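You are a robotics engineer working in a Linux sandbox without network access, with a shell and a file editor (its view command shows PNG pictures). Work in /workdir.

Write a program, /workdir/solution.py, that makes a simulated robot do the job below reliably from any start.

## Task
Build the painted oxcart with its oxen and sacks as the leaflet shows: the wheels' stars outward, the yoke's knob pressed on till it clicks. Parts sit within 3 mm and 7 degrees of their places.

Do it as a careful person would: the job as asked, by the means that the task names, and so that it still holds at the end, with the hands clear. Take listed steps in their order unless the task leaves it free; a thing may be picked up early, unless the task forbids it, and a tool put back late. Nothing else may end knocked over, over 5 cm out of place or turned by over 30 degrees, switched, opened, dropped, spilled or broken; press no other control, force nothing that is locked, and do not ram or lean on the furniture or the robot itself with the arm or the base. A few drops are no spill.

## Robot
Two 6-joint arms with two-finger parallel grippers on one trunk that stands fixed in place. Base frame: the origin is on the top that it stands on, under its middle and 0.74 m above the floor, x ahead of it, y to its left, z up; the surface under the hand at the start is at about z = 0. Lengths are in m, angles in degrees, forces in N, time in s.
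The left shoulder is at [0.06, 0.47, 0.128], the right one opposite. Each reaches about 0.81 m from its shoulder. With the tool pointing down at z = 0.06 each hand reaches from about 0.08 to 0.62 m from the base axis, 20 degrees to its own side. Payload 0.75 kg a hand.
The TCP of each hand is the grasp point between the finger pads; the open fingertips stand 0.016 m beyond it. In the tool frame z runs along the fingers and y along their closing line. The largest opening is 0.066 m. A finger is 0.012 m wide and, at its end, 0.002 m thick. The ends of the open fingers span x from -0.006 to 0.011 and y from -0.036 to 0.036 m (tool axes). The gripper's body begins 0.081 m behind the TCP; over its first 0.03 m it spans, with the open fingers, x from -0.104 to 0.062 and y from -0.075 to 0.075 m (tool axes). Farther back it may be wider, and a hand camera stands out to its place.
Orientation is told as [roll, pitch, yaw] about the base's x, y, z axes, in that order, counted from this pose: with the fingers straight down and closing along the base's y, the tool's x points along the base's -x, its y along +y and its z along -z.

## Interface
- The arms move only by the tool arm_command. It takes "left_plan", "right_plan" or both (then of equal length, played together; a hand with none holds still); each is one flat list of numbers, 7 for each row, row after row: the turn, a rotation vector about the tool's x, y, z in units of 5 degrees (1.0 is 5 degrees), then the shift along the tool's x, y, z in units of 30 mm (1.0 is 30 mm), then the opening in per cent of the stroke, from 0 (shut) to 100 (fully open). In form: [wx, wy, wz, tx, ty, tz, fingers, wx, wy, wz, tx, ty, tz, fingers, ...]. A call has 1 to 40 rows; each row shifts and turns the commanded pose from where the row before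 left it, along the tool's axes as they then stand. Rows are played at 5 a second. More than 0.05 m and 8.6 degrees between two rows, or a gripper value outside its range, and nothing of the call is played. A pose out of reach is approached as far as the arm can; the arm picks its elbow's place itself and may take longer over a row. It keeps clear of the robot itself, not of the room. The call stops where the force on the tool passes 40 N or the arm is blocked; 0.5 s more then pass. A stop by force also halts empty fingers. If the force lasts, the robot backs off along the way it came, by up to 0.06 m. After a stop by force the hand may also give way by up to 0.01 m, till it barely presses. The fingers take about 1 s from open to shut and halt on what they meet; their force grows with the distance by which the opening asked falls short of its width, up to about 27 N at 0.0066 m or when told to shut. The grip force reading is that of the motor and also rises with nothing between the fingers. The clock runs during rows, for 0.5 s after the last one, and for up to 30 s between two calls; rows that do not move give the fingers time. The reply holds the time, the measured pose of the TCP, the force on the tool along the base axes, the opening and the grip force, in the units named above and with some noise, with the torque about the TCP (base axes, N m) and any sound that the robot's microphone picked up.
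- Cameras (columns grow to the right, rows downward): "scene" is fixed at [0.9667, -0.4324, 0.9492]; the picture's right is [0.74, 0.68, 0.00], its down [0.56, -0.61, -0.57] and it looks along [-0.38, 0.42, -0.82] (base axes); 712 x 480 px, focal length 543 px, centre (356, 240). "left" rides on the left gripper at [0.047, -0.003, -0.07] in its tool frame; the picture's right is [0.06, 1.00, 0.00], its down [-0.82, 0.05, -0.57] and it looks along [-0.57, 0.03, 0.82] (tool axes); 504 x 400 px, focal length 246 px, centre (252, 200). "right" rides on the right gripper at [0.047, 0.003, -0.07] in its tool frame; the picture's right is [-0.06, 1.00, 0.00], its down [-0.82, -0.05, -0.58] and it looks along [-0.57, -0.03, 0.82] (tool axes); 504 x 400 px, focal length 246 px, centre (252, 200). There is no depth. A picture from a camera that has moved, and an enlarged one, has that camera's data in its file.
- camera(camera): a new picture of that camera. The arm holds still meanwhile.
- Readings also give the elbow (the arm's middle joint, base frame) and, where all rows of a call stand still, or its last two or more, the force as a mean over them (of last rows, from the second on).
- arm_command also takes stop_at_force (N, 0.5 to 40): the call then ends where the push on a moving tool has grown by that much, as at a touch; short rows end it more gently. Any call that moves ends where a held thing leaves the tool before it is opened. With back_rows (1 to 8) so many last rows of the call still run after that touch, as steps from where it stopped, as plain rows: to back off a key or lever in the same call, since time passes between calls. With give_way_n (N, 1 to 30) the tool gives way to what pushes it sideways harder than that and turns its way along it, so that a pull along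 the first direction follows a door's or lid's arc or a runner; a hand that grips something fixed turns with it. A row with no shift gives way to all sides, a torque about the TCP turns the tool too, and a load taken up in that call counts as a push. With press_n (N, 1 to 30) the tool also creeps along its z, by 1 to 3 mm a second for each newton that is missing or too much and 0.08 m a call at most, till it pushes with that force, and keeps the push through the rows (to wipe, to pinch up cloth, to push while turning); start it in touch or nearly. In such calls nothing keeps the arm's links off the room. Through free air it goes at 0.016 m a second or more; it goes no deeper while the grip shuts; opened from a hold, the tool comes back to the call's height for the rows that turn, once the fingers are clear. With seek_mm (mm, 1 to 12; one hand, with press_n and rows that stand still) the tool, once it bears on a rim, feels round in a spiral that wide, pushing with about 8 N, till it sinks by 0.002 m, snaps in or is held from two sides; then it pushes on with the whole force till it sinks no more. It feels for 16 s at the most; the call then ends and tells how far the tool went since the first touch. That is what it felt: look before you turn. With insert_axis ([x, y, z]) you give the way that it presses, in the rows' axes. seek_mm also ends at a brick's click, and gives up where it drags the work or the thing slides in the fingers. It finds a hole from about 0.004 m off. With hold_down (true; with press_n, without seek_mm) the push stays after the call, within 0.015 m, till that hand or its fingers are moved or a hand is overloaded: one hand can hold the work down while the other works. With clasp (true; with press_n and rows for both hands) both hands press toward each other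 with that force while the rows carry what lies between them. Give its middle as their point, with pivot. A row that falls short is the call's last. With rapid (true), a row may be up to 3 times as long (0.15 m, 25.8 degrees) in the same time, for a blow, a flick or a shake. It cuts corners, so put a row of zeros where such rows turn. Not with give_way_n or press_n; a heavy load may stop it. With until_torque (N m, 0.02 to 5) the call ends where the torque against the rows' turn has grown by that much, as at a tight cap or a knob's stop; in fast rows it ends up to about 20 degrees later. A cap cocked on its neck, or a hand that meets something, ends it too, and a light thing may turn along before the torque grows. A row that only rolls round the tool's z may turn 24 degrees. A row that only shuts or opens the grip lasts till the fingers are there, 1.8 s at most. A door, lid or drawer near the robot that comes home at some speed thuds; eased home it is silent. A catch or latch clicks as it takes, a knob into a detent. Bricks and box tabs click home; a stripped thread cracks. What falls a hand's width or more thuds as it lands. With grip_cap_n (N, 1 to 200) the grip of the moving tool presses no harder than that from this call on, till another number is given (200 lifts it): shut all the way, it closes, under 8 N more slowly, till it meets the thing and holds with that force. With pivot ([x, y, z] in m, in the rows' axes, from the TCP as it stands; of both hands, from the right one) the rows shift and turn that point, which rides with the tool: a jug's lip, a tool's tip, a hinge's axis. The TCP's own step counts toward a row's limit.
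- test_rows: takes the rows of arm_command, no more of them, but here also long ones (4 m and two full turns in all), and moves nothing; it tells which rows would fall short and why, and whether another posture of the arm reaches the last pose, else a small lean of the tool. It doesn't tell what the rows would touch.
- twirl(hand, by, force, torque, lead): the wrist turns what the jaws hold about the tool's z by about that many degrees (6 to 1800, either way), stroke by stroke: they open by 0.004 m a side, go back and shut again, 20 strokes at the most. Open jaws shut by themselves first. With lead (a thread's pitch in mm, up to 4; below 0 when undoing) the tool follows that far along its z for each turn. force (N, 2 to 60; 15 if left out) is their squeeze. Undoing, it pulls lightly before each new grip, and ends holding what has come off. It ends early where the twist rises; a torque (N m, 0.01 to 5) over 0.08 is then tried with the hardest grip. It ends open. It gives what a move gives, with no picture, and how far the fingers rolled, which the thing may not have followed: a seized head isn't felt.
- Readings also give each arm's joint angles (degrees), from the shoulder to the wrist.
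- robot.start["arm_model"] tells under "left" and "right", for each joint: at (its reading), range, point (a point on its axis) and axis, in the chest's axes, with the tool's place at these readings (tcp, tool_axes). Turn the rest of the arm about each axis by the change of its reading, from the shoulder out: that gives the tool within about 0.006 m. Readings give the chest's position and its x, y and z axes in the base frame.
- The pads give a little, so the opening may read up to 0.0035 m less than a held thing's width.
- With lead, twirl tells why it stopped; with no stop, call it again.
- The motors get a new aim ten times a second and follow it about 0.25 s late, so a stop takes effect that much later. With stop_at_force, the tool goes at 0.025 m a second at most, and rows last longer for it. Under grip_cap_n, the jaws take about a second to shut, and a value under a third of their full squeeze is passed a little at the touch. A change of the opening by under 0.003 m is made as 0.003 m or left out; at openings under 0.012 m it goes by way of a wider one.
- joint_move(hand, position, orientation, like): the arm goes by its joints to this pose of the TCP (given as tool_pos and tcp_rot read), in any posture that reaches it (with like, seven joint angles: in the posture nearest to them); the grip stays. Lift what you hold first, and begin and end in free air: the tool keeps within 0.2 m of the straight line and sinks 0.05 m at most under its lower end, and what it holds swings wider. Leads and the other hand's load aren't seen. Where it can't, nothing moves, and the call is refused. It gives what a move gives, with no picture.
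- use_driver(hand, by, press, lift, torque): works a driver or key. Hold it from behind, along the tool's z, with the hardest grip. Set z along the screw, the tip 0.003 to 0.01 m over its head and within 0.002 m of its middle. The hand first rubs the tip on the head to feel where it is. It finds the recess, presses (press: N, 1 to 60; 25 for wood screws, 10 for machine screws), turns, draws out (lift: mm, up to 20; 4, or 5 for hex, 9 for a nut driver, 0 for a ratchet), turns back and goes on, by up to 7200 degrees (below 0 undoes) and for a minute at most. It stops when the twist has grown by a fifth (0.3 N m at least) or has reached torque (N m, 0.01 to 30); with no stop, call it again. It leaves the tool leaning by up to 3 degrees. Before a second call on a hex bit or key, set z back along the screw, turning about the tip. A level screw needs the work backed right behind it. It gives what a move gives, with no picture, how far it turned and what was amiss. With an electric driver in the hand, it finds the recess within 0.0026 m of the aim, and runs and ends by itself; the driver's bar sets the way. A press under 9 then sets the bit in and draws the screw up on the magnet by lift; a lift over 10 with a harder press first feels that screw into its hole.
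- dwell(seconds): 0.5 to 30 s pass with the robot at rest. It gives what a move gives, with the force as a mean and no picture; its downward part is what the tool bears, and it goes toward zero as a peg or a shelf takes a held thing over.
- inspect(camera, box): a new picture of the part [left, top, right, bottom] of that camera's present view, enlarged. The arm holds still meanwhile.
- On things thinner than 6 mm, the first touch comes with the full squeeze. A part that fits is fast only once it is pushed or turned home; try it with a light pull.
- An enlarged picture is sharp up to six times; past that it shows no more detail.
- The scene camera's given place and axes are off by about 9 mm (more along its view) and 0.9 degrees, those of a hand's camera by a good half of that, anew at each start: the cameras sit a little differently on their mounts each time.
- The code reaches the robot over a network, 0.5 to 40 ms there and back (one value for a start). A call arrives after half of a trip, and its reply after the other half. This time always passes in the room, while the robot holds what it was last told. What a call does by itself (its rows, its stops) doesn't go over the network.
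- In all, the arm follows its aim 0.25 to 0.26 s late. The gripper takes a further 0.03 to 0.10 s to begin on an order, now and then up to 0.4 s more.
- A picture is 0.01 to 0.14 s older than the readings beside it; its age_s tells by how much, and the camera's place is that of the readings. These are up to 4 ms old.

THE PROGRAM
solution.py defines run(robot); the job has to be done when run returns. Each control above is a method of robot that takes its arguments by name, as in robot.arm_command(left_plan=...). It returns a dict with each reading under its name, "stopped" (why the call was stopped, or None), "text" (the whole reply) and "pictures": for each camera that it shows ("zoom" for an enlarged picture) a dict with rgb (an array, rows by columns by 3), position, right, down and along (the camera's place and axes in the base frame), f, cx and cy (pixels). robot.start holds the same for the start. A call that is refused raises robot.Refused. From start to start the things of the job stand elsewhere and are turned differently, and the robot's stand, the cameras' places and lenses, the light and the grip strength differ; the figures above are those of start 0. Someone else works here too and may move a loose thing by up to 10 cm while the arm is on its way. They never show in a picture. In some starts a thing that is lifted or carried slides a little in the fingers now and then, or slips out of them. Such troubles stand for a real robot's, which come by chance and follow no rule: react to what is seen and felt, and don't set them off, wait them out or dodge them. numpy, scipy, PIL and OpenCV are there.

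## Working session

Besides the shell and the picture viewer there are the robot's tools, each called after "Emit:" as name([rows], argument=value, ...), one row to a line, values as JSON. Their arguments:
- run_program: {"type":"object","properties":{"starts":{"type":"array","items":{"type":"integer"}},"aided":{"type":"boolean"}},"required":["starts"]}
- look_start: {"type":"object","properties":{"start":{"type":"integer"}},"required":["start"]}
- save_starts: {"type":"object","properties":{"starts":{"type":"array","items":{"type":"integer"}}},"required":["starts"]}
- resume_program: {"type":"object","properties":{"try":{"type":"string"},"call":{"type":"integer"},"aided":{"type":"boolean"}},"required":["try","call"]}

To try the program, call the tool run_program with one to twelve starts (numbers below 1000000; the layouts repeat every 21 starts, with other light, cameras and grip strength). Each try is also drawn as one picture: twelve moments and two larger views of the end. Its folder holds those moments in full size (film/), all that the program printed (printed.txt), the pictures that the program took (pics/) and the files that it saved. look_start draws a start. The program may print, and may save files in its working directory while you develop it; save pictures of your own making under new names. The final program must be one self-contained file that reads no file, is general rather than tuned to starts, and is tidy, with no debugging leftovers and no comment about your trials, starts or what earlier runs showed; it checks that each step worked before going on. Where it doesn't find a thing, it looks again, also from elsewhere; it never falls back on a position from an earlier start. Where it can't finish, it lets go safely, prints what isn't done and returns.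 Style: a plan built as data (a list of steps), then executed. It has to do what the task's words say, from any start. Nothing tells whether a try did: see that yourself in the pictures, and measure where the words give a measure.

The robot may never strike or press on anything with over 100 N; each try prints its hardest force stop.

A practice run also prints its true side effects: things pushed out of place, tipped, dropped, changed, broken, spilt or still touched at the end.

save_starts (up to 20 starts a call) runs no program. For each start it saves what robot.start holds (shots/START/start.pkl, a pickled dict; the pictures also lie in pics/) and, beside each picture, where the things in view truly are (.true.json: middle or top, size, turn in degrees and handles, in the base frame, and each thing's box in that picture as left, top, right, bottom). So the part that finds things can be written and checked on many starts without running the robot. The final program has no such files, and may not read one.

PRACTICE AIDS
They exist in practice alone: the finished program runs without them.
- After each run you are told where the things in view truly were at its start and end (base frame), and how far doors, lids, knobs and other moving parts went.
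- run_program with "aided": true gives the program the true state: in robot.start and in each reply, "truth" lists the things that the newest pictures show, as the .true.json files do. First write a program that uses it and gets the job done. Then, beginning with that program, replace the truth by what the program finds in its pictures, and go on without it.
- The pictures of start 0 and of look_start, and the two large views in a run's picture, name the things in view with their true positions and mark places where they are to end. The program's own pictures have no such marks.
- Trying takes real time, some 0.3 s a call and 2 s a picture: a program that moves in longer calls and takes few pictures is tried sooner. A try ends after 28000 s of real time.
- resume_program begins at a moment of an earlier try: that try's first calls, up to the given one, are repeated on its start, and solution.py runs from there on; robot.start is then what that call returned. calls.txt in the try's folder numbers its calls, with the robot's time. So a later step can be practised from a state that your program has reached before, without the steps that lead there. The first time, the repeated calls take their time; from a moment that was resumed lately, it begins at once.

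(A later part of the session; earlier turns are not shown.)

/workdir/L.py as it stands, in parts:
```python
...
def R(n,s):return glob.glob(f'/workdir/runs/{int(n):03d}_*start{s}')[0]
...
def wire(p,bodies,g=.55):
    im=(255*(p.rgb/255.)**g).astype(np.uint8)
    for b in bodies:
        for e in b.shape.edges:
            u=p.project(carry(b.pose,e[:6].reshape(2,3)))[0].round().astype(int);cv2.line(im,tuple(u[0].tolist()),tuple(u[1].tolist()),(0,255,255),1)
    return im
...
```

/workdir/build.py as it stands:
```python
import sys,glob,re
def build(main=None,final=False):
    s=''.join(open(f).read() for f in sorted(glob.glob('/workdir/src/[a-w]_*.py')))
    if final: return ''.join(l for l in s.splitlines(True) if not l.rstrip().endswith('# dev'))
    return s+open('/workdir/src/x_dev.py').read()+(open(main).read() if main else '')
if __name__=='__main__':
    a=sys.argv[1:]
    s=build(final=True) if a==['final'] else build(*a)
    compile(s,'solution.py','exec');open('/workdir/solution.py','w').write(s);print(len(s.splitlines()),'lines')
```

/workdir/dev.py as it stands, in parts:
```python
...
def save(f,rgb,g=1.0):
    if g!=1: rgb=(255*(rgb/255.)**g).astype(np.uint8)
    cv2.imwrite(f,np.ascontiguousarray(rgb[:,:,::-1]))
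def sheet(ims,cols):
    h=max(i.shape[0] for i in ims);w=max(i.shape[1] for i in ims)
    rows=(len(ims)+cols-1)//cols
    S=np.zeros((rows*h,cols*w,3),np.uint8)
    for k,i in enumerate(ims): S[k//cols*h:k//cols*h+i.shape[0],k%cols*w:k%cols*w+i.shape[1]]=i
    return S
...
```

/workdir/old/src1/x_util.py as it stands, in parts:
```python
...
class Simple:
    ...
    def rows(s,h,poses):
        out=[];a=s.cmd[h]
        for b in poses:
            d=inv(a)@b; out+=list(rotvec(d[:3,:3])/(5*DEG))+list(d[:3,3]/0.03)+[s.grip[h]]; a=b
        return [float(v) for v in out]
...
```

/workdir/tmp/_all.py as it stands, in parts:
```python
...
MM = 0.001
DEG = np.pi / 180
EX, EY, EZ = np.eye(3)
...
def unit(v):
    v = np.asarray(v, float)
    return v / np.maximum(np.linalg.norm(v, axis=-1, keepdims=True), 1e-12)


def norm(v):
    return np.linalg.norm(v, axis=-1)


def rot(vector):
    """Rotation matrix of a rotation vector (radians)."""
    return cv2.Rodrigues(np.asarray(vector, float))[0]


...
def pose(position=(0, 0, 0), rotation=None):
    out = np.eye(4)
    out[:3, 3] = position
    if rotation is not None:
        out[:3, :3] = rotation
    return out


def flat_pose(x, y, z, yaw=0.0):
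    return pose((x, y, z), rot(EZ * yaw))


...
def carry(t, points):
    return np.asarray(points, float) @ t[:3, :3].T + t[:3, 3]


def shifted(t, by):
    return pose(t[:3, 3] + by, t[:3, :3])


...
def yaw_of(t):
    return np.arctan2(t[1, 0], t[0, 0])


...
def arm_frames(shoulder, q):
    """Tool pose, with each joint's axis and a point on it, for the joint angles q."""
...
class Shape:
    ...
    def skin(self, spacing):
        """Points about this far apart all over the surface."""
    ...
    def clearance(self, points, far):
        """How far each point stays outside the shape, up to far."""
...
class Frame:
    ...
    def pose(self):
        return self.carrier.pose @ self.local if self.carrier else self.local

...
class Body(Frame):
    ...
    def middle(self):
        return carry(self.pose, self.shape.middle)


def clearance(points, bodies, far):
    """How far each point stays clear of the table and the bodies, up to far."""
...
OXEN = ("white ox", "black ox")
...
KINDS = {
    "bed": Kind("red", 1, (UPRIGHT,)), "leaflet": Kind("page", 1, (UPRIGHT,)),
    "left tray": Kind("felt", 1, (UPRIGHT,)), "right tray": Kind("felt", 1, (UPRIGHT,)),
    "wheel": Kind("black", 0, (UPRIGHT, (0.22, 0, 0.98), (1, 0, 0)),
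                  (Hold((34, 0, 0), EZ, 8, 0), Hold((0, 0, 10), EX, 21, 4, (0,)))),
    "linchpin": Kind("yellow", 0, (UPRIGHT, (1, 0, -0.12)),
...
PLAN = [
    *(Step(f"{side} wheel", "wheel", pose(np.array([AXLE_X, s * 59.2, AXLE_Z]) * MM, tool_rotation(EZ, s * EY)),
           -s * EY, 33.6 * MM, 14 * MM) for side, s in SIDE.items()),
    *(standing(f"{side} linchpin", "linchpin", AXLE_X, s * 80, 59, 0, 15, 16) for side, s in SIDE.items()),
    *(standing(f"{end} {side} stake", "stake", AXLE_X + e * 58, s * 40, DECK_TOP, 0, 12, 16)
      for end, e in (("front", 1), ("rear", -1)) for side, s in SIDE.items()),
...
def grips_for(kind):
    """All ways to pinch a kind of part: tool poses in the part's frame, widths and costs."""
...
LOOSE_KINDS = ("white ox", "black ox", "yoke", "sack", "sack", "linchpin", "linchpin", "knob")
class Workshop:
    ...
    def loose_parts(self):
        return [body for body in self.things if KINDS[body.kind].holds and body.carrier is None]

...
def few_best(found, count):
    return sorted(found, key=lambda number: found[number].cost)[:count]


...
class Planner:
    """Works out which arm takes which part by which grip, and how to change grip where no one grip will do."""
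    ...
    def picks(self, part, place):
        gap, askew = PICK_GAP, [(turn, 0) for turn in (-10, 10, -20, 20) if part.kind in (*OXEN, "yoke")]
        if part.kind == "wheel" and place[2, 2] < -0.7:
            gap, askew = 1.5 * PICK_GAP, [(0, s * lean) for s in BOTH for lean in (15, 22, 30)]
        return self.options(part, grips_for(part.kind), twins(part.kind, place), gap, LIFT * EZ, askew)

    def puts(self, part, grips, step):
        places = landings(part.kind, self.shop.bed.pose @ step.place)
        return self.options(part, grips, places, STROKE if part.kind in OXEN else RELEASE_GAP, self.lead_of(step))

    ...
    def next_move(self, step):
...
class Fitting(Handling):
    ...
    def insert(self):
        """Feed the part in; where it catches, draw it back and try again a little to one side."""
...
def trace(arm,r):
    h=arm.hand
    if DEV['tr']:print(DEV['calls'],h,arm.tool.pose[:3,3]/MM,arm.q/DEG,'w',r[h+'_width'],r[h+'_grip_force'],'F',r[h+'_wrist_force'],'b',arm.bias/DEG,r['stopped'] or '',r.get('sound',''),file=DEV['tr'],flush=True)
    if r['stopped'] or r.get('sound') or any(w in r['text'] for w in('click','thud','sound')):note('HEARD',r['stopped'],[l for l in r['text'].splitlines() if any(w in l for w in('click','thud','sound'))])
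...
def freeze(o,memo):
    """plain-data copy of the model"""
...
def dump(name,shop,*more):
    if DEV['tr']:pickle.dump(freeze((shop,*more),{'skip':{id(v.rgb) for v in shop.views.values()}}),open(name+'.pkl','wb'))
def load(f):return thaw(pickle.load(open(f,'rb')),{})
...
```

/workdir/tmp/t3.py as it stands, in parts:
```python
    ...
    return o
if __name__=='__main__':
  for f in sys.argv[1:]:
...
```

```bash
cd /workdir; for i in $(seq 0 19); do cp runs/01[23]_start$i/state.pkl tmp/lay$i.pkl; done; cat > tmp/t10.py <<'EOF'
from L import *
for f in range(20):
    shop,pic,tr=load(f'tmp/lay{f}.pkl');o=f'{f}:'
    if f==0:print(type(tr),str(tr)[:600])
    o+=' '+' '.join(f"{p.kind[:5]}({p.middle[0]/MM:.0f},{p.middle[1]/MM:.0f},{p.middle[2]/MM:.0f}{' up%.1f'%p.pose[2,2] if p.pose[2,2]<.97 else ''}{' y%.0f'%(yaw_of(p.pose)/DEG) if p.kind in OXEN+('yoke',) else ''})" for p in shop.loose_parts() if p.kind in LOOSE_KINDS)
    print(o)
EOF
./py tmp/t10.py;  (./py tmp/t3.py 0 1 2 3 4 5 6 7 8 9 > tmp/o1.txt 2>&1 & ./py tmp/t3.py 10 11 12 13 14 15 16 17 18 19 > tmp/o2.txt 2>&1; wait; cat tmp/o1.txt tmp/o2.txt)
```

```text
<class 'list'> [{'name': 'oxcart bed', 'centre': [0.479, 0.026, 0.056], 'size': [0.18, 0.31, 0.111], 'yaw': 89.0, 'tilt': 0, 'foot_top_z': [0.0, 0.111]}, {'name': 'oxcart wheel', 'centre': [0.415, -0.359, 0.061], 'size': [0.102, 0.102, 0.017], 'yaw': -89.0, 'tilt': 90, 'foot_top_z': [0.01, 0.112]}, {'name': 'linchpin', 'centre': [0.392, -0.241, 0.025], 'size': [0.012, 0.012, 0.03], 'yaw': 144.0, 'tilt': 0, 'foot_top_z': [0.01, 0.04]}, {'name': 'grooved stake', 'centre': [0.52, -0.295, 0.045], 'size': [0.016, 0.016, 0.065], 'yaw': 90.0, 'tilt': 0, 'foot_top_z': [0.012, 0.077]}, {'name': 'grooved stake', 'cent
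0: white(652,-151,57 y-89) black(542,275,48 y163) yoke(551,-388,17 y77) sack(417,156,24 up0.0) sack(534,-183,45) linch(389,-242,25) linch(412,317,25) knob(576,390,17)
1: white(590,-226,53 y-147) black(622,388,55 y10) yoke(623,-345,19 y1) sack(469,258,46) sack(448,-225,44) linch(477,437,16) linch(425,-295,24) knob(520,200,16)
2: white(640,-217,52 y86) black(597,177,53 y-36) yoke(605,-458,19 y24) sack(490,-211,30 up-0.1) sack(649,285,44) linch(480,146,16) linch(539,-377,24) knob(355,457,7 up-1.0)
3: white(583,-199,53 y141) black(519,88,17 up-0.0 y2) yoke(639,-391,19 y53) sack(482,-192,45) sack(618,277,47) linch(457,215,24) knob(621,382,15) linch(670,265,16 up0.1)
4: white(578,-154,54 y101) black(648,481,48 y126) yoke(618,-334,18 y68) sack(472,323,47) sack(439,-202,46) linch(338,-308,25) linch(641,289,24) knob(588,350,18)
5: white(539,-185,52 y113) black(636,291,48 y-58) yoke(537,-420,20 y77) sack(506,180,44) sack(435,-215,44) linch(606,410,24) linch(447,-385,25) knob(507,243,16)
6: black(639,248,49 y-140) yoke(571,-429,19 y50) sack(592,406,45) sack(466,-179,44) linch(646,416,24) linch(547,-335,25) knob(465,223,16) white(583,442,49 y-2)
7: white(613,-178,52 y105) black(640,215,49 y177) yoke(589,-418,18 y161) sack(432,-207,46) sack(627,291,43) linch(612,385,24) linch(548,-341,25) knob(493,369,17)
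8: white(501,-115,52 y-59) black(540,265,52 y1) yoke(281,-392,8 up0.8 y91) sack(418,217,44) sack(405,-209,44) linch(415,497,15) knob(575,424,15) linch(453,-323,23)
9: white(657,-276,51 y-106) black(640,180,51 y36) yoke(652,-440,18 y133) sack(498,200,45) sack(477,-254,46) linch(632,399,24) linch(387,-371,25) knob(669,375,15)
10: white(629,-202,51 y137) black(628,184,47 y-134) yoke(595,-430,18 y133) sack(513,-160,47) sack(654,384,44) linch(594,414,24) linch(496,-284,25) knob(475,183,17)
11: white(674,-99,51 y88) black(682,374,50 y-74) yoke(463,-74,22 y95) sack(481,255,44) sack(552,-65,45) linch(455,322,26) linch(369,-217,15) knob(568,522,17)
12: white(587,-135,53 y-99) black(654,309,46 y-30) yoke(611,-325,19 y153) sack(535,193,27 up0.1) sack(447,-199,44) linch(498,-353,27) linch(586,503,25) knob(692,412,8 up-0.1)
13: white(645,-184,53 y-178) black(684,283,50 y109) yoke(657,-375,19 y16) sack(467,-211,47) sack(625,443,45) linch(478,216,28) linch(595,-284,25) knob(596,291,17)
14: white(557,-203,53 y-170) black(610,281,49 y17) yoke(603,-356,21 y90) sack(475,236,45) sack(446,-239,44) linch(397,249,25) linch(568,-402,25) knob(519,146,10 up0.1)
15: white(617,-193,57 y-50) black(620,348,52 y0) yoke(577,-417,18 y125) sack(454,-216,45) sack(557,209,44) linch(469,-308,24) linch(534,260,16 up0.1) knob(602,408,16)
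16: white(598,-186,55 y171) black(673,205,48 y-26) yoke(652,-274,18 y30) sack(499,-223,47) sack(540,172,44) linch(463,-276,25) linch(491,255,25) knob(545,233,18)
17: white(616,-244,53 y44) black(612,211,51 y-61) yoke(409,-180,21 y-0) sack(435,-274,46) sack(470,170,44) linch(521,376,25) linch(330,-320,16) knob(633,447,8 up0.1)
18: white(595,-221,52 y-153) black(649,166,50 y-169) yoke(617,-423,18 y84) sack(429,-181,44) linch(493,-386,26) linch(570,398,14) knob(498,178,12) sack(635,308,46)
19: white(692,-126,54 y-100) black(654,277,53 y-161) yoke(682,-322,19 y36) sack(581,-147,46) sack(656,489,45) linch(559,-350,25) linch(534,481,25) knob(515,237,16)
0  sacL0+2> [white ox:X] blaL0+0> H12 knoL3+2 19
1  sidR1+3 [right side:X] whiR0+1> [black ox:X] PUSHl(70,-46) yokR3+2 knoL1+0> knoR4+1 17
2  whiR2+1> PUSHl(70,-46) yokR3+2 [knob:X] 7
3  H9 blaR0+0> [right linchpin:X] whiR1+0> H15 blaL0+4 PUSHr(140,62) H9 knoL3+0> 19
4  whiR4+2 blaL1+1> yokR3+3 12
5  staR2+2 PUSHl(140,-60) staL2+3 sidL2+3 PUSHr(-142,46) [rear gate:X] sacR1+3 blaL2+0> 9
6  linL5+0 whiL1+1> whiR1+3 blaL3+1> H13 knoL1+0> knoL2+2 23
7  whiR4+1> blaL0+1> PUSHl(140,-62) yokR4+2 knoL1+0> knoL2+4 15
8  staR2+2 sidR2+4 PUSHr(140,46) gatR3+5 [white ox:X] blaL0+0> yokR3+1> 12
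9  sidR3+3 gatL3+2 [white ox:X] blaL4+6 PUSHl(70,-46) PUSHr(-142,31) H22 H15 yokR0+4 PUSHl(0,-15) [knob:X] 32
10  H8 [right side:X] whiR3+1> blaL4+1> PUSHr(70,46) H9 knoL3+1 14
11  [right side:X] [front gate:X] sacR1+3 PUSHl(-142,-31) [white ox:X] [black ox:X] PUSHr(0,45) H12 [knob:X] 25
12  H9 [white ox:X] H11 [knob:X] 21
13  PUSHl(140,-40) wheL7+4 staR3+4 [rear right stake:X] H22 H13 sidR0+4 [right side:X] PUSHr(140,83) [rear gate:X] sacR1+3 sacL0+1> sacR1+5 whiR2+1> blaL5+2 19
14  staR2+5 [right side:X] PUSHr(0,29) [rear gate:X] blaL0+1> blaR3+2 [knob:X] 17
15  [left linchpin:X] whiR6+1> yokR0+0> yokR2+3 knoL2+0> knoL2+3 15
16  sidL2+2 PUSHl(0,-30) whiR1+0> [black ox:X] PUSHr(-142,82) yokR0+1> yokR2+4 [knob:X] 33
17  whiR1+3 H12 knoL2+3 7
18  [rear left stake:X] [rear right stake:X] whiR0+1> blaL2+0> yokR2+4 [knob:X] 10
19  wheR1+4 [right side:X] [white ox:X] blaL1+1> PUSHl(70,-46) yokR3+7 knoL1+0> knoL2+6 25
```

```bash
cd /workdir && cat > tmp/t9.py <<'EOF'
from L import *
sys.path.insert(0,'tmp');from t3 import sim
def state(f,name):
    shop=load(f'tmp/lay{f}.pkl')[0];k=[s.name for s in PLAN].index(name)
    print(sim(shop,PLAN[:k]));return shop,Planner(shop),PLAN[k]
def summ(o,g,t):
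    for a,f in o.items():
        print('   ',t,a.hand,len(f),' '.join(f"{n}:{f[n].cost:.1f}" for n in few_best(f,8)),*[f[n].tool[:3,2] for n in few_best(f,1)])
if __name__=='__main__':
  for a in sys.argv[1:]:
    f,name=a.split(':');shop,P,s=state(f,name);print(a,shop.bed.pose[:3,3],round(yaw_of(shop.bed.pose)/DEG),[x.offsets[9:12]/MM for x in P.arms])
    g=grips_for(s.kind)
    for p in shop.loose_parts():
        if p.kind==s.kind:
            print(p.kind,p.pose[:3,3]/MM,p.pose[:3,2]);summ(P.picks(p,p.pose),g,'pick');last=p
    summ(P.puts(last,g,s),g,'put')
    m=P.next_move(s);print(m.cost,m.arm and m.arm.hand,m.step and m.step.name)
EOF
./py tmp/t9.py "1:left side" "11:left side" "14:left side" "19:left side" "0:white ox" "12:white ox" "1:black ox" "2:knob"
```

```text
1:left side [ 0.5  -0.01  0.  ] -2 [array([-14.18, -10.19,  -1.59]), array([-1.6 , -7.29,  0.14])]
side [415.84 319.22  10.  ] [-0. -0.  1.]
    pick left 128 81:0.0 189:0.0 84:0.0 186:0.0 192:0.0 78:0.0 183:0.1 87:0.1 [ 0.  0. -1.]
    pick right 0 
side [ 409.67 -350.43   10.  ] [ 0. -0.  1.]
    pick left 0 
    pick right 145 189:0.0 81:0.0 186:0.0 84:0.0 192:0.0 78:0.0 183:0.1 87:0.1 [-0.  0. -1.]
    put left 0 
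    put right 20 60:2.4 210:2.4 67:2.6 205:2.6 63:2.7 207:2.7 102:2.8 168:2.8 [ 0.94 -0.03 -0.34]
4.305632229610483 right left side

11:left side [0.54 0.11 0.  ] 1 [array([-10.39,  12.4 ,  -1.23]), array([-17.16,   1.82,  -0.35])]
side [463.76 419.19  10.  ] [-0. -0.  1.]
    pick left 92 189:0.0 81:0.0 186:0.0 84:0.0 192:0.0 78:0.0 183:0.1 87:0.1 [ 0.  0. -1.]
    pick right 0 
side [ 448.75 -231.15   10.  ] [ 0. -0.  1.]
    pick left 0 
    pick right 163 189:0.0 81:0.0 186:0.0 84:0.0 192:0.1 78:0.1 75:0.1 195:0.1 [-0.  0. -1.]
    put left 73 195:0.5 75:0.5 198:0.5 72:0.5 201:0.8 69:0.8 87:0.8 183:0.8 [ 0.34  0.01 -0.94]
    put right 0 
0.5391140866055383 left left side
 staR2+5
14:left side [ 0.47 -0.03 -0.  ] -168 [array([ -3.35, -14.63,   0.02]), array([  8.43, -20.51,   0.24])]
side [406.88 330.69  10.  ] [-0. -0.  1.]
    pick left 140 189:0.0 81:0.0 84:0.0 186:0.0 192:0.0 78:0.0 183:0.1 87:0.1 [ 0.  0. -1.]
    pick right 0 
side [ 411.71 -345.7    10.  ] [0. 0. 1.]
    pick left 0 
    pick right 149 189:0.0 81:0.0 186:0.0 84:0.0 192:0.0 78:0.0 183:0.1 87:0.1 [-0. -0. -1.]
    put left 0 
    put right 32 66:1.2 204:1.2 67:1.7 205:1.7 207:1.7 63:1.7 174:2.3 96:2.3 [ 0.75  0.16 -0.64]
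2.921333245185525 right left side
 wheR1+4
19:left side [ 0.54  0.07 -0.  ] -7 [array([15.25, 15.87,  0.99]), array([-7.55, 10.24, -0.05])]
side [462.98 398.04  10.  ] [0. 0. 1.]
    pick left 118 189:0.0 81:0.0 84:0.0 186:0.0 192:0.0 78:0.0 183:0.1 87:0.1 [-0. -0. -1.]
    pick right 0 
side [ 457.49 -276.32   10.  ] [-0. -0.  1.]
    pick left 0 
    pick right 163 189:0.0 81:0.0 186:0.0 84:0.0 192:0.0 78:0.0 183:0.1 87:0.1 [ 0.  0. -1.]
    put left 99 198:0.5 72:0.5 75:0.5 195:0.5 201:0.7 69:0.7 90:0.9 180:0.9 [ 0.5  -0.06 -0.87]
    put right 0 
0.6512232039444907 left left side
 sacL0+2>
0:white ox [0.48 0.02 0.  ] -1 [array([ 2.67,  3.92, -1.47]), array([-17.1 ,   0.69,  -2.19])]
white ox [ 652.03 -148.94   16.94] [ 0. -0.  1.]
    pick left 0 
    pick right 0 
    put left 0 
    put right 16 413:3.8 900:3.8 749:4.0 903:4.1 200:4.2 752:4.2 820:4.5 672:4.5 [ 0.5   0.26 -0.83]
inf None None
 H9
12:white ox [ 0.5   0.09 -0.  ] 2 [array([0.43, 2.84, 1.16]), array([ 8.7 ,  4.05, -1.08])]
white ox [ 587.2  -133.65   12.68] [ 0. -0.  1.]
    pick left 0 
    pick right 62 283:1.0 280:1.0 285:1.2 70:1.5 388:1.6 72:1.8 69:1.8 284:1.8 [ 0.21  0.61 -0.77]
    put left 0 
    put right 14 901:3.7 903:3.8 822:4.2 823:4.3 900:4.4 752:4.6 820:4.7 898:4.7 [ 0.32  0.93 -0.2 ]
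inf None None
 sidR1+3 [right side:X] whiR0+1>
1:black ox [ 0.5  -0.01  0.  ] -2 [array([-14.18, -10.19,  -1.59]), array([-1.6 , -7.29,  0.14])]
black ox [621.92 388.08  14.1 ] [-0.04 -0.01  1.  ]
    pick left 125 409:0.1 412:0.2 406:0.3 193:0.6 196:0.7 411:0.7 301:0.7 304:0.7 [ 0.37  0.06 -0.93]
    pick right 0 
    put left 16 625:3.9 626:4.0 778:4.1 703:4.1 628:4.2 706:4.2 705:4.3 629:4.4 [ 0.31 -0.93 -0.2 ]
    put right 0 
inf None None
 whiR2+1> PUSHl(70,-46) yokR3+2
2:knob [ 0.48 -0.03 -0.  ] -9 [array([-6.62, -7.76, -0.96]), array([-4.45, -5.07, -0.35])]
knob [354.67 456.83  15.12] [ 0.03  0.02 -1.  ]
    pick left 18 63:0.6 27:0.6 28:0.9 62:0.9 64:1.1 26:1.1 61:1.3 29:1.3 [ 0.03  0.02 -1.  ]
    pick right 0 
    put left 2 3:4.7 51:4.7 [ 0.57 -0.65 -0.5 ]
    put right 18 4:1.5 50:1.5 3:1.7 51:1.7 40:1.9 14:1.9 15:2.5 39:2.5 [ 0.48  0.59 -0.64]
inf None None
```

```bash
cd /workdir && cat > tmp/t10.py <<'EOF'
from L import *
ims=[]
for f in range(20):
    shop,pic,tr=load(f'tmp/lay{f}.pkl')
    print(f,' '.join(f"{p.kind[:5]}({p.pose[0,3]/MM:.0f},{p.pose[1,3]/MM:.0f} y{yaw_of(p.pose)/DEG:.0f})" for p in shop.things if not KINDS[p.kind].holds))
    if f in (1,6,14,18):ims.append(cv2.resize(wire(pic,[b for b in shop.things if b.kind!='wheel'],.7),None,fx=.8,fy=.8,interpolation=cv2.INTER_AREA))
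save('tmp/m1.png',sheet(ims,2))
EOF
./py tmp/t10.py
```

```text
0 bed(478,24 y-1) left (423,393 y-3) right(413,-286 y-0) leafl(267,-8 y3)
1 bed(504,-15 y-2) left (416,320 y2) right(410,-350 y-1) leafl(261,115 y2)
2 bed(488,7 y-3) left (413,328 y2) right(397,-346 y-7) leafl(281,-43 y2)
3 bed(515,-32 y2) left (434,326 y-2) right(430,-351 y1) leafl(296,-7 y5)
4 bed(480,45 y-3) left (424,394 y7) right(397,-283 y3) leafl(265,72 y-1)
5 bed(486,15 y175) left (421,329 y0) right(373,-322 y-8) leafl(270,36 y0)
6 bed(491,28 y1) left (430,346 y-1) right(406,-325 y-0) leafl(255,-46 y-3)
7 bed(492,17 y-2) left (417,312 y7) right(411,-348 y3) leafl(289,69 y-1)
8 bed(433,68 y179) left (365,387 y1) right(364,-282 y0) leafl(262,144 y-1)
9 left (462,325 y1) right(445,-336 y-4) leafl(355,87 y2) bed(570,35 y-4)
10 bed(517,-13 y3) left (428,310 y2) right(421,-313 y-9) leafl(305,107 y-0)
11 bed(539,113 y1) left (464,420 y3) right(449,-231 y-0) leafl(340,198 y-1)
12 bed(499,85 y2) left (405,388 y14) right(399,-275 y-4) leafl(277,107 y0)
13 bed(507,43 y161) left (449,390 y-0) right(444,-281 y-0) leafl(301,136 y-6)
14 bed(473,-27 y-168) left (407,331 y2) right(412,-345 y1) leafl(266,66 y-3)
15 bed(479,4 y-6) left (423,321 y1) right(389,-328 y-6) leafl(280,-27 y3)
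16 bed(540,-11 y-0) left (479,323 y2) right(452,-338 y8) leafl(298,105 y7)
17 bed(506,11 y3) left (423,338 y-1) right(417,-340 y0) leafl(300,-47 y2)
18 bed(507,-9 y-6) leafl(270,5 y1) left (400,-268 y-4) right(488,388 y-89)
19 bed(543,67 y-7) left (463,398 y-0) right(458,-277 y-2) leafl(307,92 y11)
```

View /workdir/tmp/m1.png

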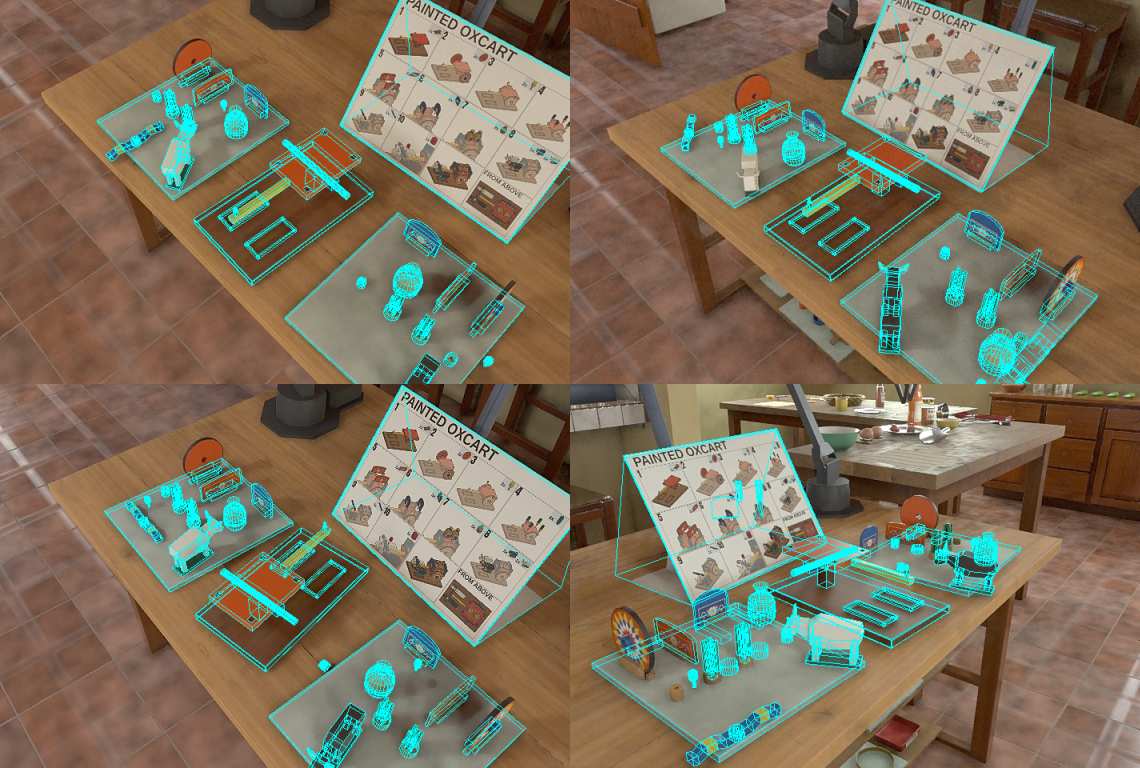

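```bash
cd /workdir && grep -h -i "blocked\|passed" runs/011_*/out.txt | head; cat > tmp/t11.py <<'EOF'
from L import *
import re
for s in (4,7,8):
    d=R(11,s);shop=load(d+'/state.pkl')[0];lf=[b for b in shop.things if b.kind=='leaflet'];rows=[]
    for l in open(d+'/trace.txt'):
        m=re.match(r'(\d+) (\w+) \[(.*?)\] \[(.*?)\] w (\S+) (\S+) F \[(.*?)\] b \[(.*?)\](.*)',l)
        arm=shop.arms[m[2]];q=np.array(m[4].split(),float)*DEG+arm.offsets[:6]
        t,ax,p=arm_frames(arm.shoulder+arm.offsets[9:12],q)
        sk=carry(lf[0].pose,lf[0].shape.skin(.006))
        def seg(a,b):
            u=np.clip((sk-a)@(b-a)/norm(b-a)**2,0,1);v=sk-a-u[:,None]*(b-a);k=norm(v).argmin();return norm(v[k])/MM,u[k],v[k]@ax[1]/MM,v[k]@unit(np.cross(b-a,ax[1]))/MM
        rows.append((np.array(seg(p[1],p[2])),np.array(seg(p[2],p[4])),m[1],m[2],m[7],m[8],m[9]))
    print(s,lf[0].pose[:3,3])
    for r in sorted(rows,key=lambda r:r[0][0])[:120:12]+[r for r in rows if r[-1].strip()]:print(*r)
EOF
./py tmp/t11.py
```

```text
[1523 1434] HEARD stopped in row 9 (left hand): the arm was blocked (upper arm on something outside); the commanded pose is now the measured one []
[1523 1434] TROUBLE the left arm was stopped: stopped in row 9 (left hand): the arm was blocked (upper arm on something outside); the commanded pose is now the measured one
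[1712 1507] HEARD stopped in row 7 (left hand): the force on the tool passed its limit at 40 N (the readings are from after the stop); the commanded pose is now the measured one []
[1712 1507] TROUBLE the left arm was stopped: stopped in row 7 (left hand): the force on the tool passed its limit at 40 N (the readings are from after the stop); the commanded pose is now the measured one
[1716 1513] HEARD stopped in row 5 (left hand): the force on the tool passed its limit at 40 N (the readings are from after the stop); the commanded pose is now the measured one []
4 [0.27 0.07 0.  ]
[ 7.4   0.79 -5.38 -5.09] [ 37.97   0.   -29.64 -23.74] 1522 left -9.9, 27.3, 12.4 -0.19 -0.28  0.38 -0.28 -0.06  0.22   
[ 96.5    0.75 -89.02 -37.25] [123.66   0.   -89.02 -83.56] 406 left 12.6, -15.7, 1.8 -0.01  0.1   0.39 -0.12 -0.41  0.23   
[ 96.68   0.7  -90.32 -34.48] [132.1    0.   -96.28 -74.51] 1569 left 2.3, -2.4, 4.3  0.18 -0.59 -0.26 -0.96 -0.22  0.53   
[ 96.84   0.75 -88.1  -40.19] [124.01   0.   -88.1  -85.82] 439 left 12.2, -15.5, 2.0 -0.02  0.32 -0.05 -0.04 -0.07  0.07   
[ 97.05   0.7  -90.25 -35.69] [132.25   0.   -97.41 -72.56] 1565 left -6.4, 6.6, 2.2  0.18 -0.59 -0.26 -0.96 -0.22  0.53   
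[ 97.63   0.75 -89.11 -39.89] [124.85   0.   -89.11 -84.25] 394 left 8.4, -10.4, 0.9 -0.04  0.38  0.08 -0.25 -0.16  0.26   
[ 99.97   0.74 -74.32 -66.85] [ 126.03    0.06  -74.32 -101.78] 680 left 11.2, -14.5, -0.1  0.19  0.39  0.07 -0.17  0.02  0.27   
[100.94   0.74 -74.8  -67.78] [ 127.11    0.06  -74.8  -102.78] 677 left 1.6, -0.8, 5.5  0.19  0.39  0.07 -0.17  0.02  0.27   
[102.78   0.74 -75.91 -69.29] [ 129.69    0.04  -75.91 -105.15] 664 left -7.2, 11.2, -3.2 -0.1   0.33  0.14 -0.07 -0.23  0.22   
[106.89   0.73 -73.92 -77.21] [ 130.15    0.12  -73.92 -107.12] 835 left 3.2, -5.8, 15.1  0.09  0.27  0.24 -0.09 -0.28  0.18   
[ 8.11  0.79 -5.96 -5.5 ] [ 38.74   0.   -30.35 -24.08] 1523 left 0.6, 2.3, 0.4 -0.38 -0.67  0.37 -0.19  0.03  0.23  stopped in row 9 (left hand): the arm was blocked (upper arm on something outside); the commanded pose is now the measured one 
7 [0.29 0.07 0.  ]
[ 64.53   0.78 -49.   -41.98] [ 93.32   0.   -49.   -78.79] 420 left -3.0, 1.6, 9.3 -0.01  0.3   0.16  0.    0.08  0.08   
[ 65.98   0.78 -48.69 -44.53] [ 94.62   0.   -48.69 -81.06] 441 left 3.1, -5.3, 0.0  0.    0.28  0.2   0.09  0.03 -0.08   
[ 71.93   0.77 -39.67 -60.  ] [100.05   0.   -39.67 -91.01] 668 left -2.6, 5.3, 0.5  0.1   0.35  0.14 -0.1   0.01  0.1    
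[ 75.62   0.77 -40.65 -63.76] [102.53   0.05 -40.65 -94.12] 701 left 2.1, -4.8, 15.8  0.05  0.12  0.37  0.1  -0.13  0.04   
[ 76.76   0.77 -41.   -64.9 ] [104.55   0.01 -41.   -96.17] 686 left 12.1, -18.7, 4.7  0.05  0.12  0.37  0.1  -0.13  0.04   
[ 79.04   0.77 -48.62 -62.31] [106.19   0.04 -48.62 -94.4 ] 751 left -4.2, -3.1, 17.3 -0.1   0.32  0.61  0.03  0.1  -0.26   
[ 79.6    0.76 -42.4  -67.37] [105.63   0.06 -42.4  -96.75] 717 left -3.5, -0.3, 10.4 -0.02  0.21  0.48  0.09 -0.06  0.04   
[ 80.98   0.76 -55.38 -59.08] [107.9    0.04 -55.38 -92.61] 139 left -11.5, 15.0, -4.5 -0.    0.35  0.19 -0.04  0.04 -0.07   
[ 85.28   0.76 -53.35 -66.54] [112.93   0.   -53.35 -99.4 ] 1467 left -11.7, 14.9, -7.6  0.    0.58  0.24  0.12 -0.08  0.21   
[ 92.32   0.75 -53.9  -74.95] [ 116.05    0.1   -53.9  -102.77] 566 left 1.0, 0.4, 3.6 -0.04  0.3   0.19  0.14  0.1  -0.03   
[236.77   0.88 226.06 -70.42] [235.98   0.18 218.04 -90.26] 1595 right 0.2, -0.6, 1.3 -0.6  -0.61  0.8   0.23 -0.04 -1.91  stopped in row 4 (right hand): the held thing left the tool; the commanded pose is now the measured one 
8 [0.26 0.14 0.  ]
[ 0.2   0.61 -0.14  0.14] [ 79.56   0.   -57.86 -47.72] 1115 left 11.2, -17.3, -1.6 -0.01  1.   -1.16  0.15  0.25  0.22   
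[ 0.55  0.57 -0.31  0.46] [ 82.37   0.   -61.49 -45.4 ] 1067 left -5.9, 7.2, 4.9 -0.04  1.11 -1.19  0.23  0.22  0.15   
[ 0.68  0.6  -0.6   0.32] [ 77.03   0.   -54.88 -49.08] 1148 left -4.4, 5.5, 4.8 -0.02  1.06 -1.19  0.14  0.33  0.27   
[ 0.77  0.57 -0.51  0.58] [ 82.6    0.   -61.79 -45.41] 1069 left 1.6, -6.3, 9.1 -0.04  1.11 -1.19  0.23  0.22  0.15   
[ 0.85  0.6  -0.52 -0.67] [ 77.23   0.   -54.77 -49.97] 1145 left 1.3, -2.2, 4.0 -0.02  1.06 -1.19  0.14  0.33  0.27   
[ 0.95  0.63  0.5  -0.81] [ 71.24   0.   -54.31 -42.07] 357 left 0.7, -2.0, 4.9  0.03  0.07 -0.05  0.12 -0.09  0.16   
[ 1.05  0.63 -0.89  0.54] [ 78.72   0.   -41.42 -65.92] 1170 left 3.0, -4.4, -5.2 -0.01  0.96 -0.98  0.17  0.3   0.19   
[ 1.21  0.57 -0.1   1.2 ] [ 75.53   0.   -50.92 -53.88] 369 left 9.0, -16.3, -2.5  0.05  0.41 -0.26  0.18  0.17  0.13   
[ 1.31  0.58  0.66 -1.14] [ 77.31   0.   -58.11 -46.01] 1135 left 10.0, -16.3, -2.0 -0.03  1.1  -1.21  0.18  0.32  0.25   
[ 1.36  0.58 -0.71 -1.17] [ 79.02   0.   -57.61 -46.65] 1117 left 2.0, -4.8, 7.2 -0.01  1.   -1.18  0.18  0.25  0.19   
[ 2.38  0.53 -2.29 -0.62] [ 85.62   0.   -57.17 -21.21] 1712 left 13.6, -16.5, 8.2  0.13  0.46 -2.11  0.1   1.13 -0.38  stopped in row 7 (left hand): the force on the tool passed its limit at 40 N (the readings are from after the stop); the commanded pose is now the measured one 
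[ 16.75   0.55 -14.94  -7.57] [117.54   0.   -70.63 -11.96] 1716 left 22.8, -21.9, 19.6  0.14  0.85 -2.5  -0.11  1.52 -0.56  stopped in row 5 (left hand): the force on the tool passed its limit at 40 N (the readings are from after the stop); the commanded pose is now the measured one 
```

```bash
cd /workdir && ls runs/011_start8 | grep -v "^look\|^at" ; ls runs/011_start8/film; cat > tmp/t12.py <<'EOF'
from L import *
ims=[]
for s,ks in ((8,(0,3,8,11)),(4,(0,11))):
    F=sorted(glob.glob(R(11,s)+'/film/*'))
    for k in ks:ims.append(cv2.resize(cv2.imread(F[k])[...,::-1],(500,340),interpolation=cv2.INTER_AREA))
save('tmp/m1.png',sheet(ims,3))
EOF
./py tmp/t12.py
```

```text
calls.txt
film
film.png
out.txt
pics
printed.txt
solution.py
state.pkl
trace.txt
00_0s.png
01_34s.png
02_104s.png
03_163s.png
04_236s.png
05_361s.png
06_504s.png
07_778s.png
08_916s.png
09_1071s.png
10_1318s.png
11_1513s.png
```

View /workdir/tmp/m1.png

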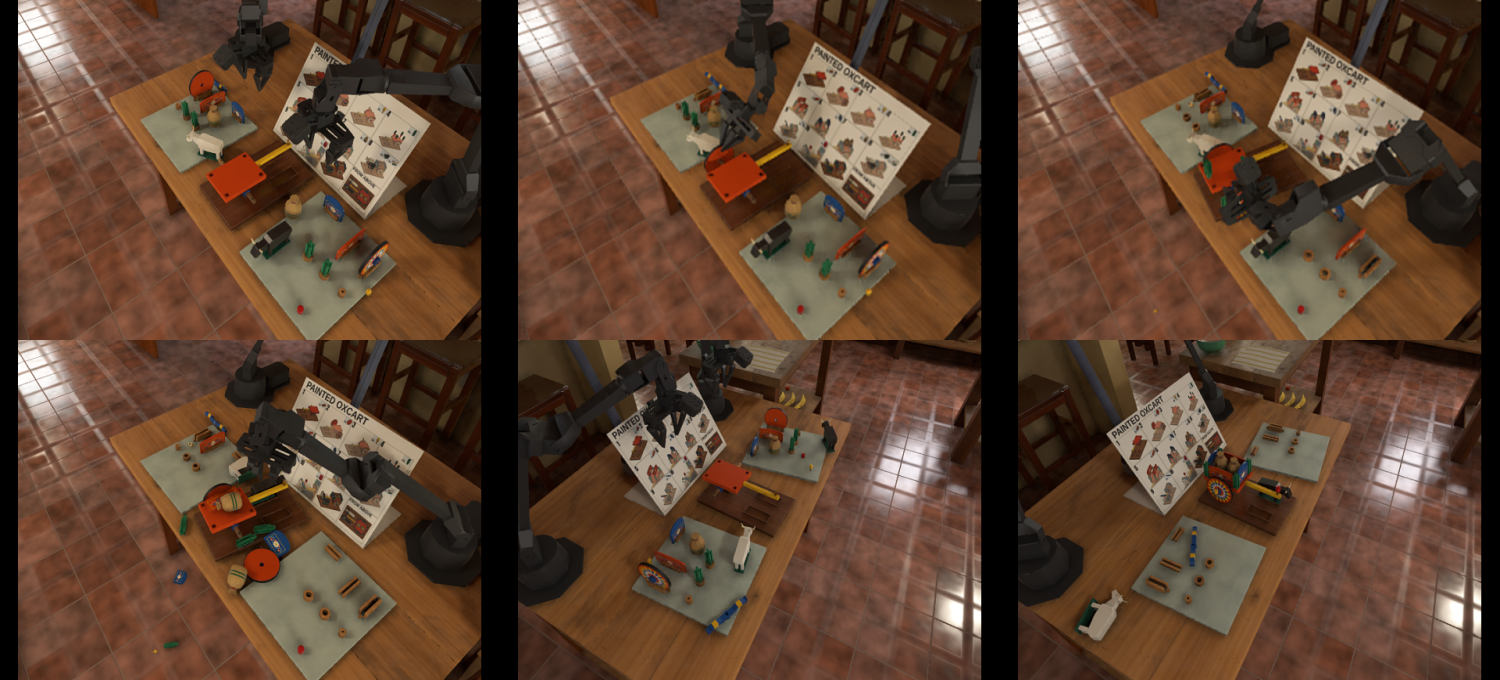

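```bash
cd /workdir
cat > tmp/fix.py <<'EOF'
from L import *
# repair the offline states from the truth
for f in range(20):
    d=glob.glob(f'runs/01[23]_start{f}')[0];shop,pic,tr=load(d+'/state.pkl')
    if f==18:continue
    off=shop.bed.middle-tr[0]['centre'];off[2]=0
    def near(kind,xy):return min([p for p in shop.things if p.kind==kind],key=lambda p:norm(p.middle[:2]-np.array(xy)*MM))
    lie=rot(EY*1.45)
    if f==2:near('sack',(490,-211)).pose=flat_pose(.495,-.2,.01);near('knob',(0,0)).pose=pose((.347,.457,.0077),rot(EY*np.pi/2))
    if f==3:near('linchpin',(670,265)).pose=pose((.355,-.40,.012),rot(EZ*2.2)@lie)
    if f==6:near('white ox',(0,0)).pose=flat_pose(.59,-.165,.01,53*DEG)
    if f==13:near('linchpin',(478,216)).pose=pose((.46,.2,.012),rot(EZ*1.15)@lie)
    if f==15:near('linchpin',(534,260)).pose=pose((.465,.425,.012),rot(EZ*2.3)@lie)
    pickle.dump(freeze((shop,pic,tr),{}),open(f'tmp/lay{f}.pkl','wb'))
EOF
./py tmp/fix.py; cat > tmp/all.sh <<'EOF'
cd /workdir; (./py $1 0 1 2 3 4 5 6 7 8 9 > tmp/o1.txt 2>&1 & ./py $1 10 11 12 13 14 15 16 17 19 > tmp/o2.txt 2>&1; wait; cat tmp/o1.txt tmp/o2.txt)
EOF
cat > tmp/t13.py <<'EOF'
from L import *
sys.path.insert(0,'tmp');from t3 import sim
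for f in sys.argv[1:]:
    shop=load(f'tmp/lay{f}.pkl')[0];shop.things=[b for b in shop.things if b.kind!='leaflet'];print(f,sim(shop),flush=True)
EOF
sh tmp/all.sh tmp/t13.py
```

```text
0  sacL0+2> [white ox:X] blaL0+0> H11 knoL3+2
1  whiR0+1> blaL2+3 PUSHl(70,-46) yokR3+2 knoL1+0>
2  whiR2+1> PUSHl(70,-46) yokR3+2 knoL1+5
3  H9 blaR0+0> whiR1+0> blaR0+0> blaL2+3 PUSHr(140,62) yokR0+0> knoL3+0>
4  whiR4+2 blaL1+1> yokR3+3
5  staR2+2 PUSHl(140,-60) staL2+3 sidL2+3 PUSHr(-142,46) gatL5+3 sacR1+3 blaL0+0>
6  blaL3+1> H13 knoL1+0> knoL2+2
7  whiR4+0> blaL0+1> PUSHl(140,-62) yokR4+2 knoL1+0>
8  staR2+2 staR2+1> [right side:X] gatL3+2 whiR2+3 yokR3+1
9  sidR2+3 gatL3+2 [white ox:X] blaL5+4 PUSHl(70,-46) PUSHr(-142,31) H22 H15 yokR0+4 PUSHl(0,-15) [knob:X]
10  whiR3+1> blaL4+1> PUSHr(70,46) yokR0+0> knoL3+1
11  H24 H15 sidR0+6 sacR1+3 PUSHl(140,-61) [white ox:X] blaL2+1> blaL1+3 PUSHr(-142,47) PUSHl(0,-14) H15 yokR0+5 knoL4+4
12  H9 [white ox:X] yokR0+0> yokL2+3 [knob:X]
13  H9 linL3+2 staR2+2 [rear right stake:X] sidL3+4 [right side:X] gatR2+3 PUSHl(0,-14) [rear gate:X] sacR1+3 whiR1+1> blaL5+2
14  staR2+5 sidL2+4 PUSHr(0,29) H21 H13 gatL0+4 blaL0+0> [knob:X]
15  whiR6+1> yokR0+0> yokR3+3 knoL2+0> knoR2+3
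16  PUSHl(0,-30) whiR1+0> [black ox:X] PUSHr(-142,82) yokR0+1> yokR5+3 [knob:X]
17  whiR1+3 yokR0+0> yokL2+5 knoL2+3
19  sidR2+4 [white ox:X] blaL1+1> PUSHl(70,-46) yokR3+7 knoL1+0> knoL2+6
```

```bash
cd /workdir && cat > tmp/t13.py <<'EOF'
from L import *
sys.path.insert(0,'tmp');from t3 import sim
def slid(place,mid,c,point,by):
    for _ in range(5):
        m=carry(place,mid);r=(carry(place,point)-m)*[1,1,0];w=np.cross(r,by/5)/(c*c+r@r)
        place=pose(m+by/5-np.cross(w,r),rot(w))@pose(-m)@place
    return place
for f in sys.argv[1:]:
    shop=load(f'tmp/lay{f}.pkl')[0];lf=[b for b in shop.things if b.kind=='leaflet'][0];h=lf.pose;mid=np.array([-.1,0,0])
    for d in np.arange(.1,0,-.002):
        lf.pose=slid(h,mid,.2,[0,np.clip(h[1,3]*float(os.environ.get('K',1)),-.18,.18),0],-EX*d)
        if norm(carry(lf.pose,mid)-carry(h,mid))<.042:break
    hull=shop.bed.shape.skin(.012);hull=hull[hull[:,2]>.008];x0=shop.bed.pose[0,3]
    while clearance(carry(shop.bed.pose,hull)+EZ*.01,[lf],.03).min()>.0179 and shop.bed.pose[0,3]>float(os.environ.get('X',.4)):shop.bed.pose=shifted(shop.bed.pose,-EX*.003)
    print(f,f'{d/MM:.0f} {(yaw_of(lf.pose)-yaw_of(h))/DEG:.0f} {x0:.3f}>{shop.bed.pose[0,3]:.3f}',sim(shop),flush=True)
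EOF
sh tmp/all.sh tmp/t13.py
```

```text
0 42 -0 0.478>0.400  [white ox:X]
1 52 6 0.504>0.414  whiR0+0> knoL1+0>
2 42 -2 0.488>0.407  whiR2+1>
3 42 0 0.515>0.425  whiR1+0> H18 H10 knoL3+0>
4 44 3 0.480>0.399  blaL1+0>
5 42 2 0.486>0.402  blaL1+0>
6 44 -3 0.491>0.398  blaL3+1> knoL3+2
7 44 3 0.492>0.420  whiR6+2 blaL0+1> yokR4+2
8 58 7 0.433>0.403  whiR1+0> [rear right stake:X] [right side:X] H14 gatR0+4 yokR3+0>
9 48 4 0.570>0.495  whiR2+1> whiR1+5 blaL5+1 PUSHl(-142,-60) H11 knoL3+0>
10 50 5 0.517>0.442  whiR3+1> blaL4+1> yokR2+2 knoL2+2
11 66 8 0.539>0.482  PUSHl(-142,-46) PUSHr(-142,29) [white ox:X] [black ox:X] H10 knoL4+2
12 50 5 0.499>0.409  sacL2+2 whiR1+1> yokR0+0> [knob:X]
13 52 6 0.507>0.444  linL2+2 [rear right stake:X] PUSHl(140,-54) sidR2+2 PUSHr(70,82) PUSHl(-142,-46) H12 blaL5+1>
14 44 3 0.473>0.404  gatR3+6 blaL0+0> knoL3+3
15 42 -1 0.479>0.410  whiR7+1> knoL2+0>
16 52 6 0.540>0.468  whiR1+0> blaL2+2 yokR6+4 knoL2+3
17 42 -2 0.506>0.428  yokR2+3
19 52 6 0.543>0.465  sidR3+2 [white ox:X] blaL2+0> yokR3+3 knoL1+0>
```

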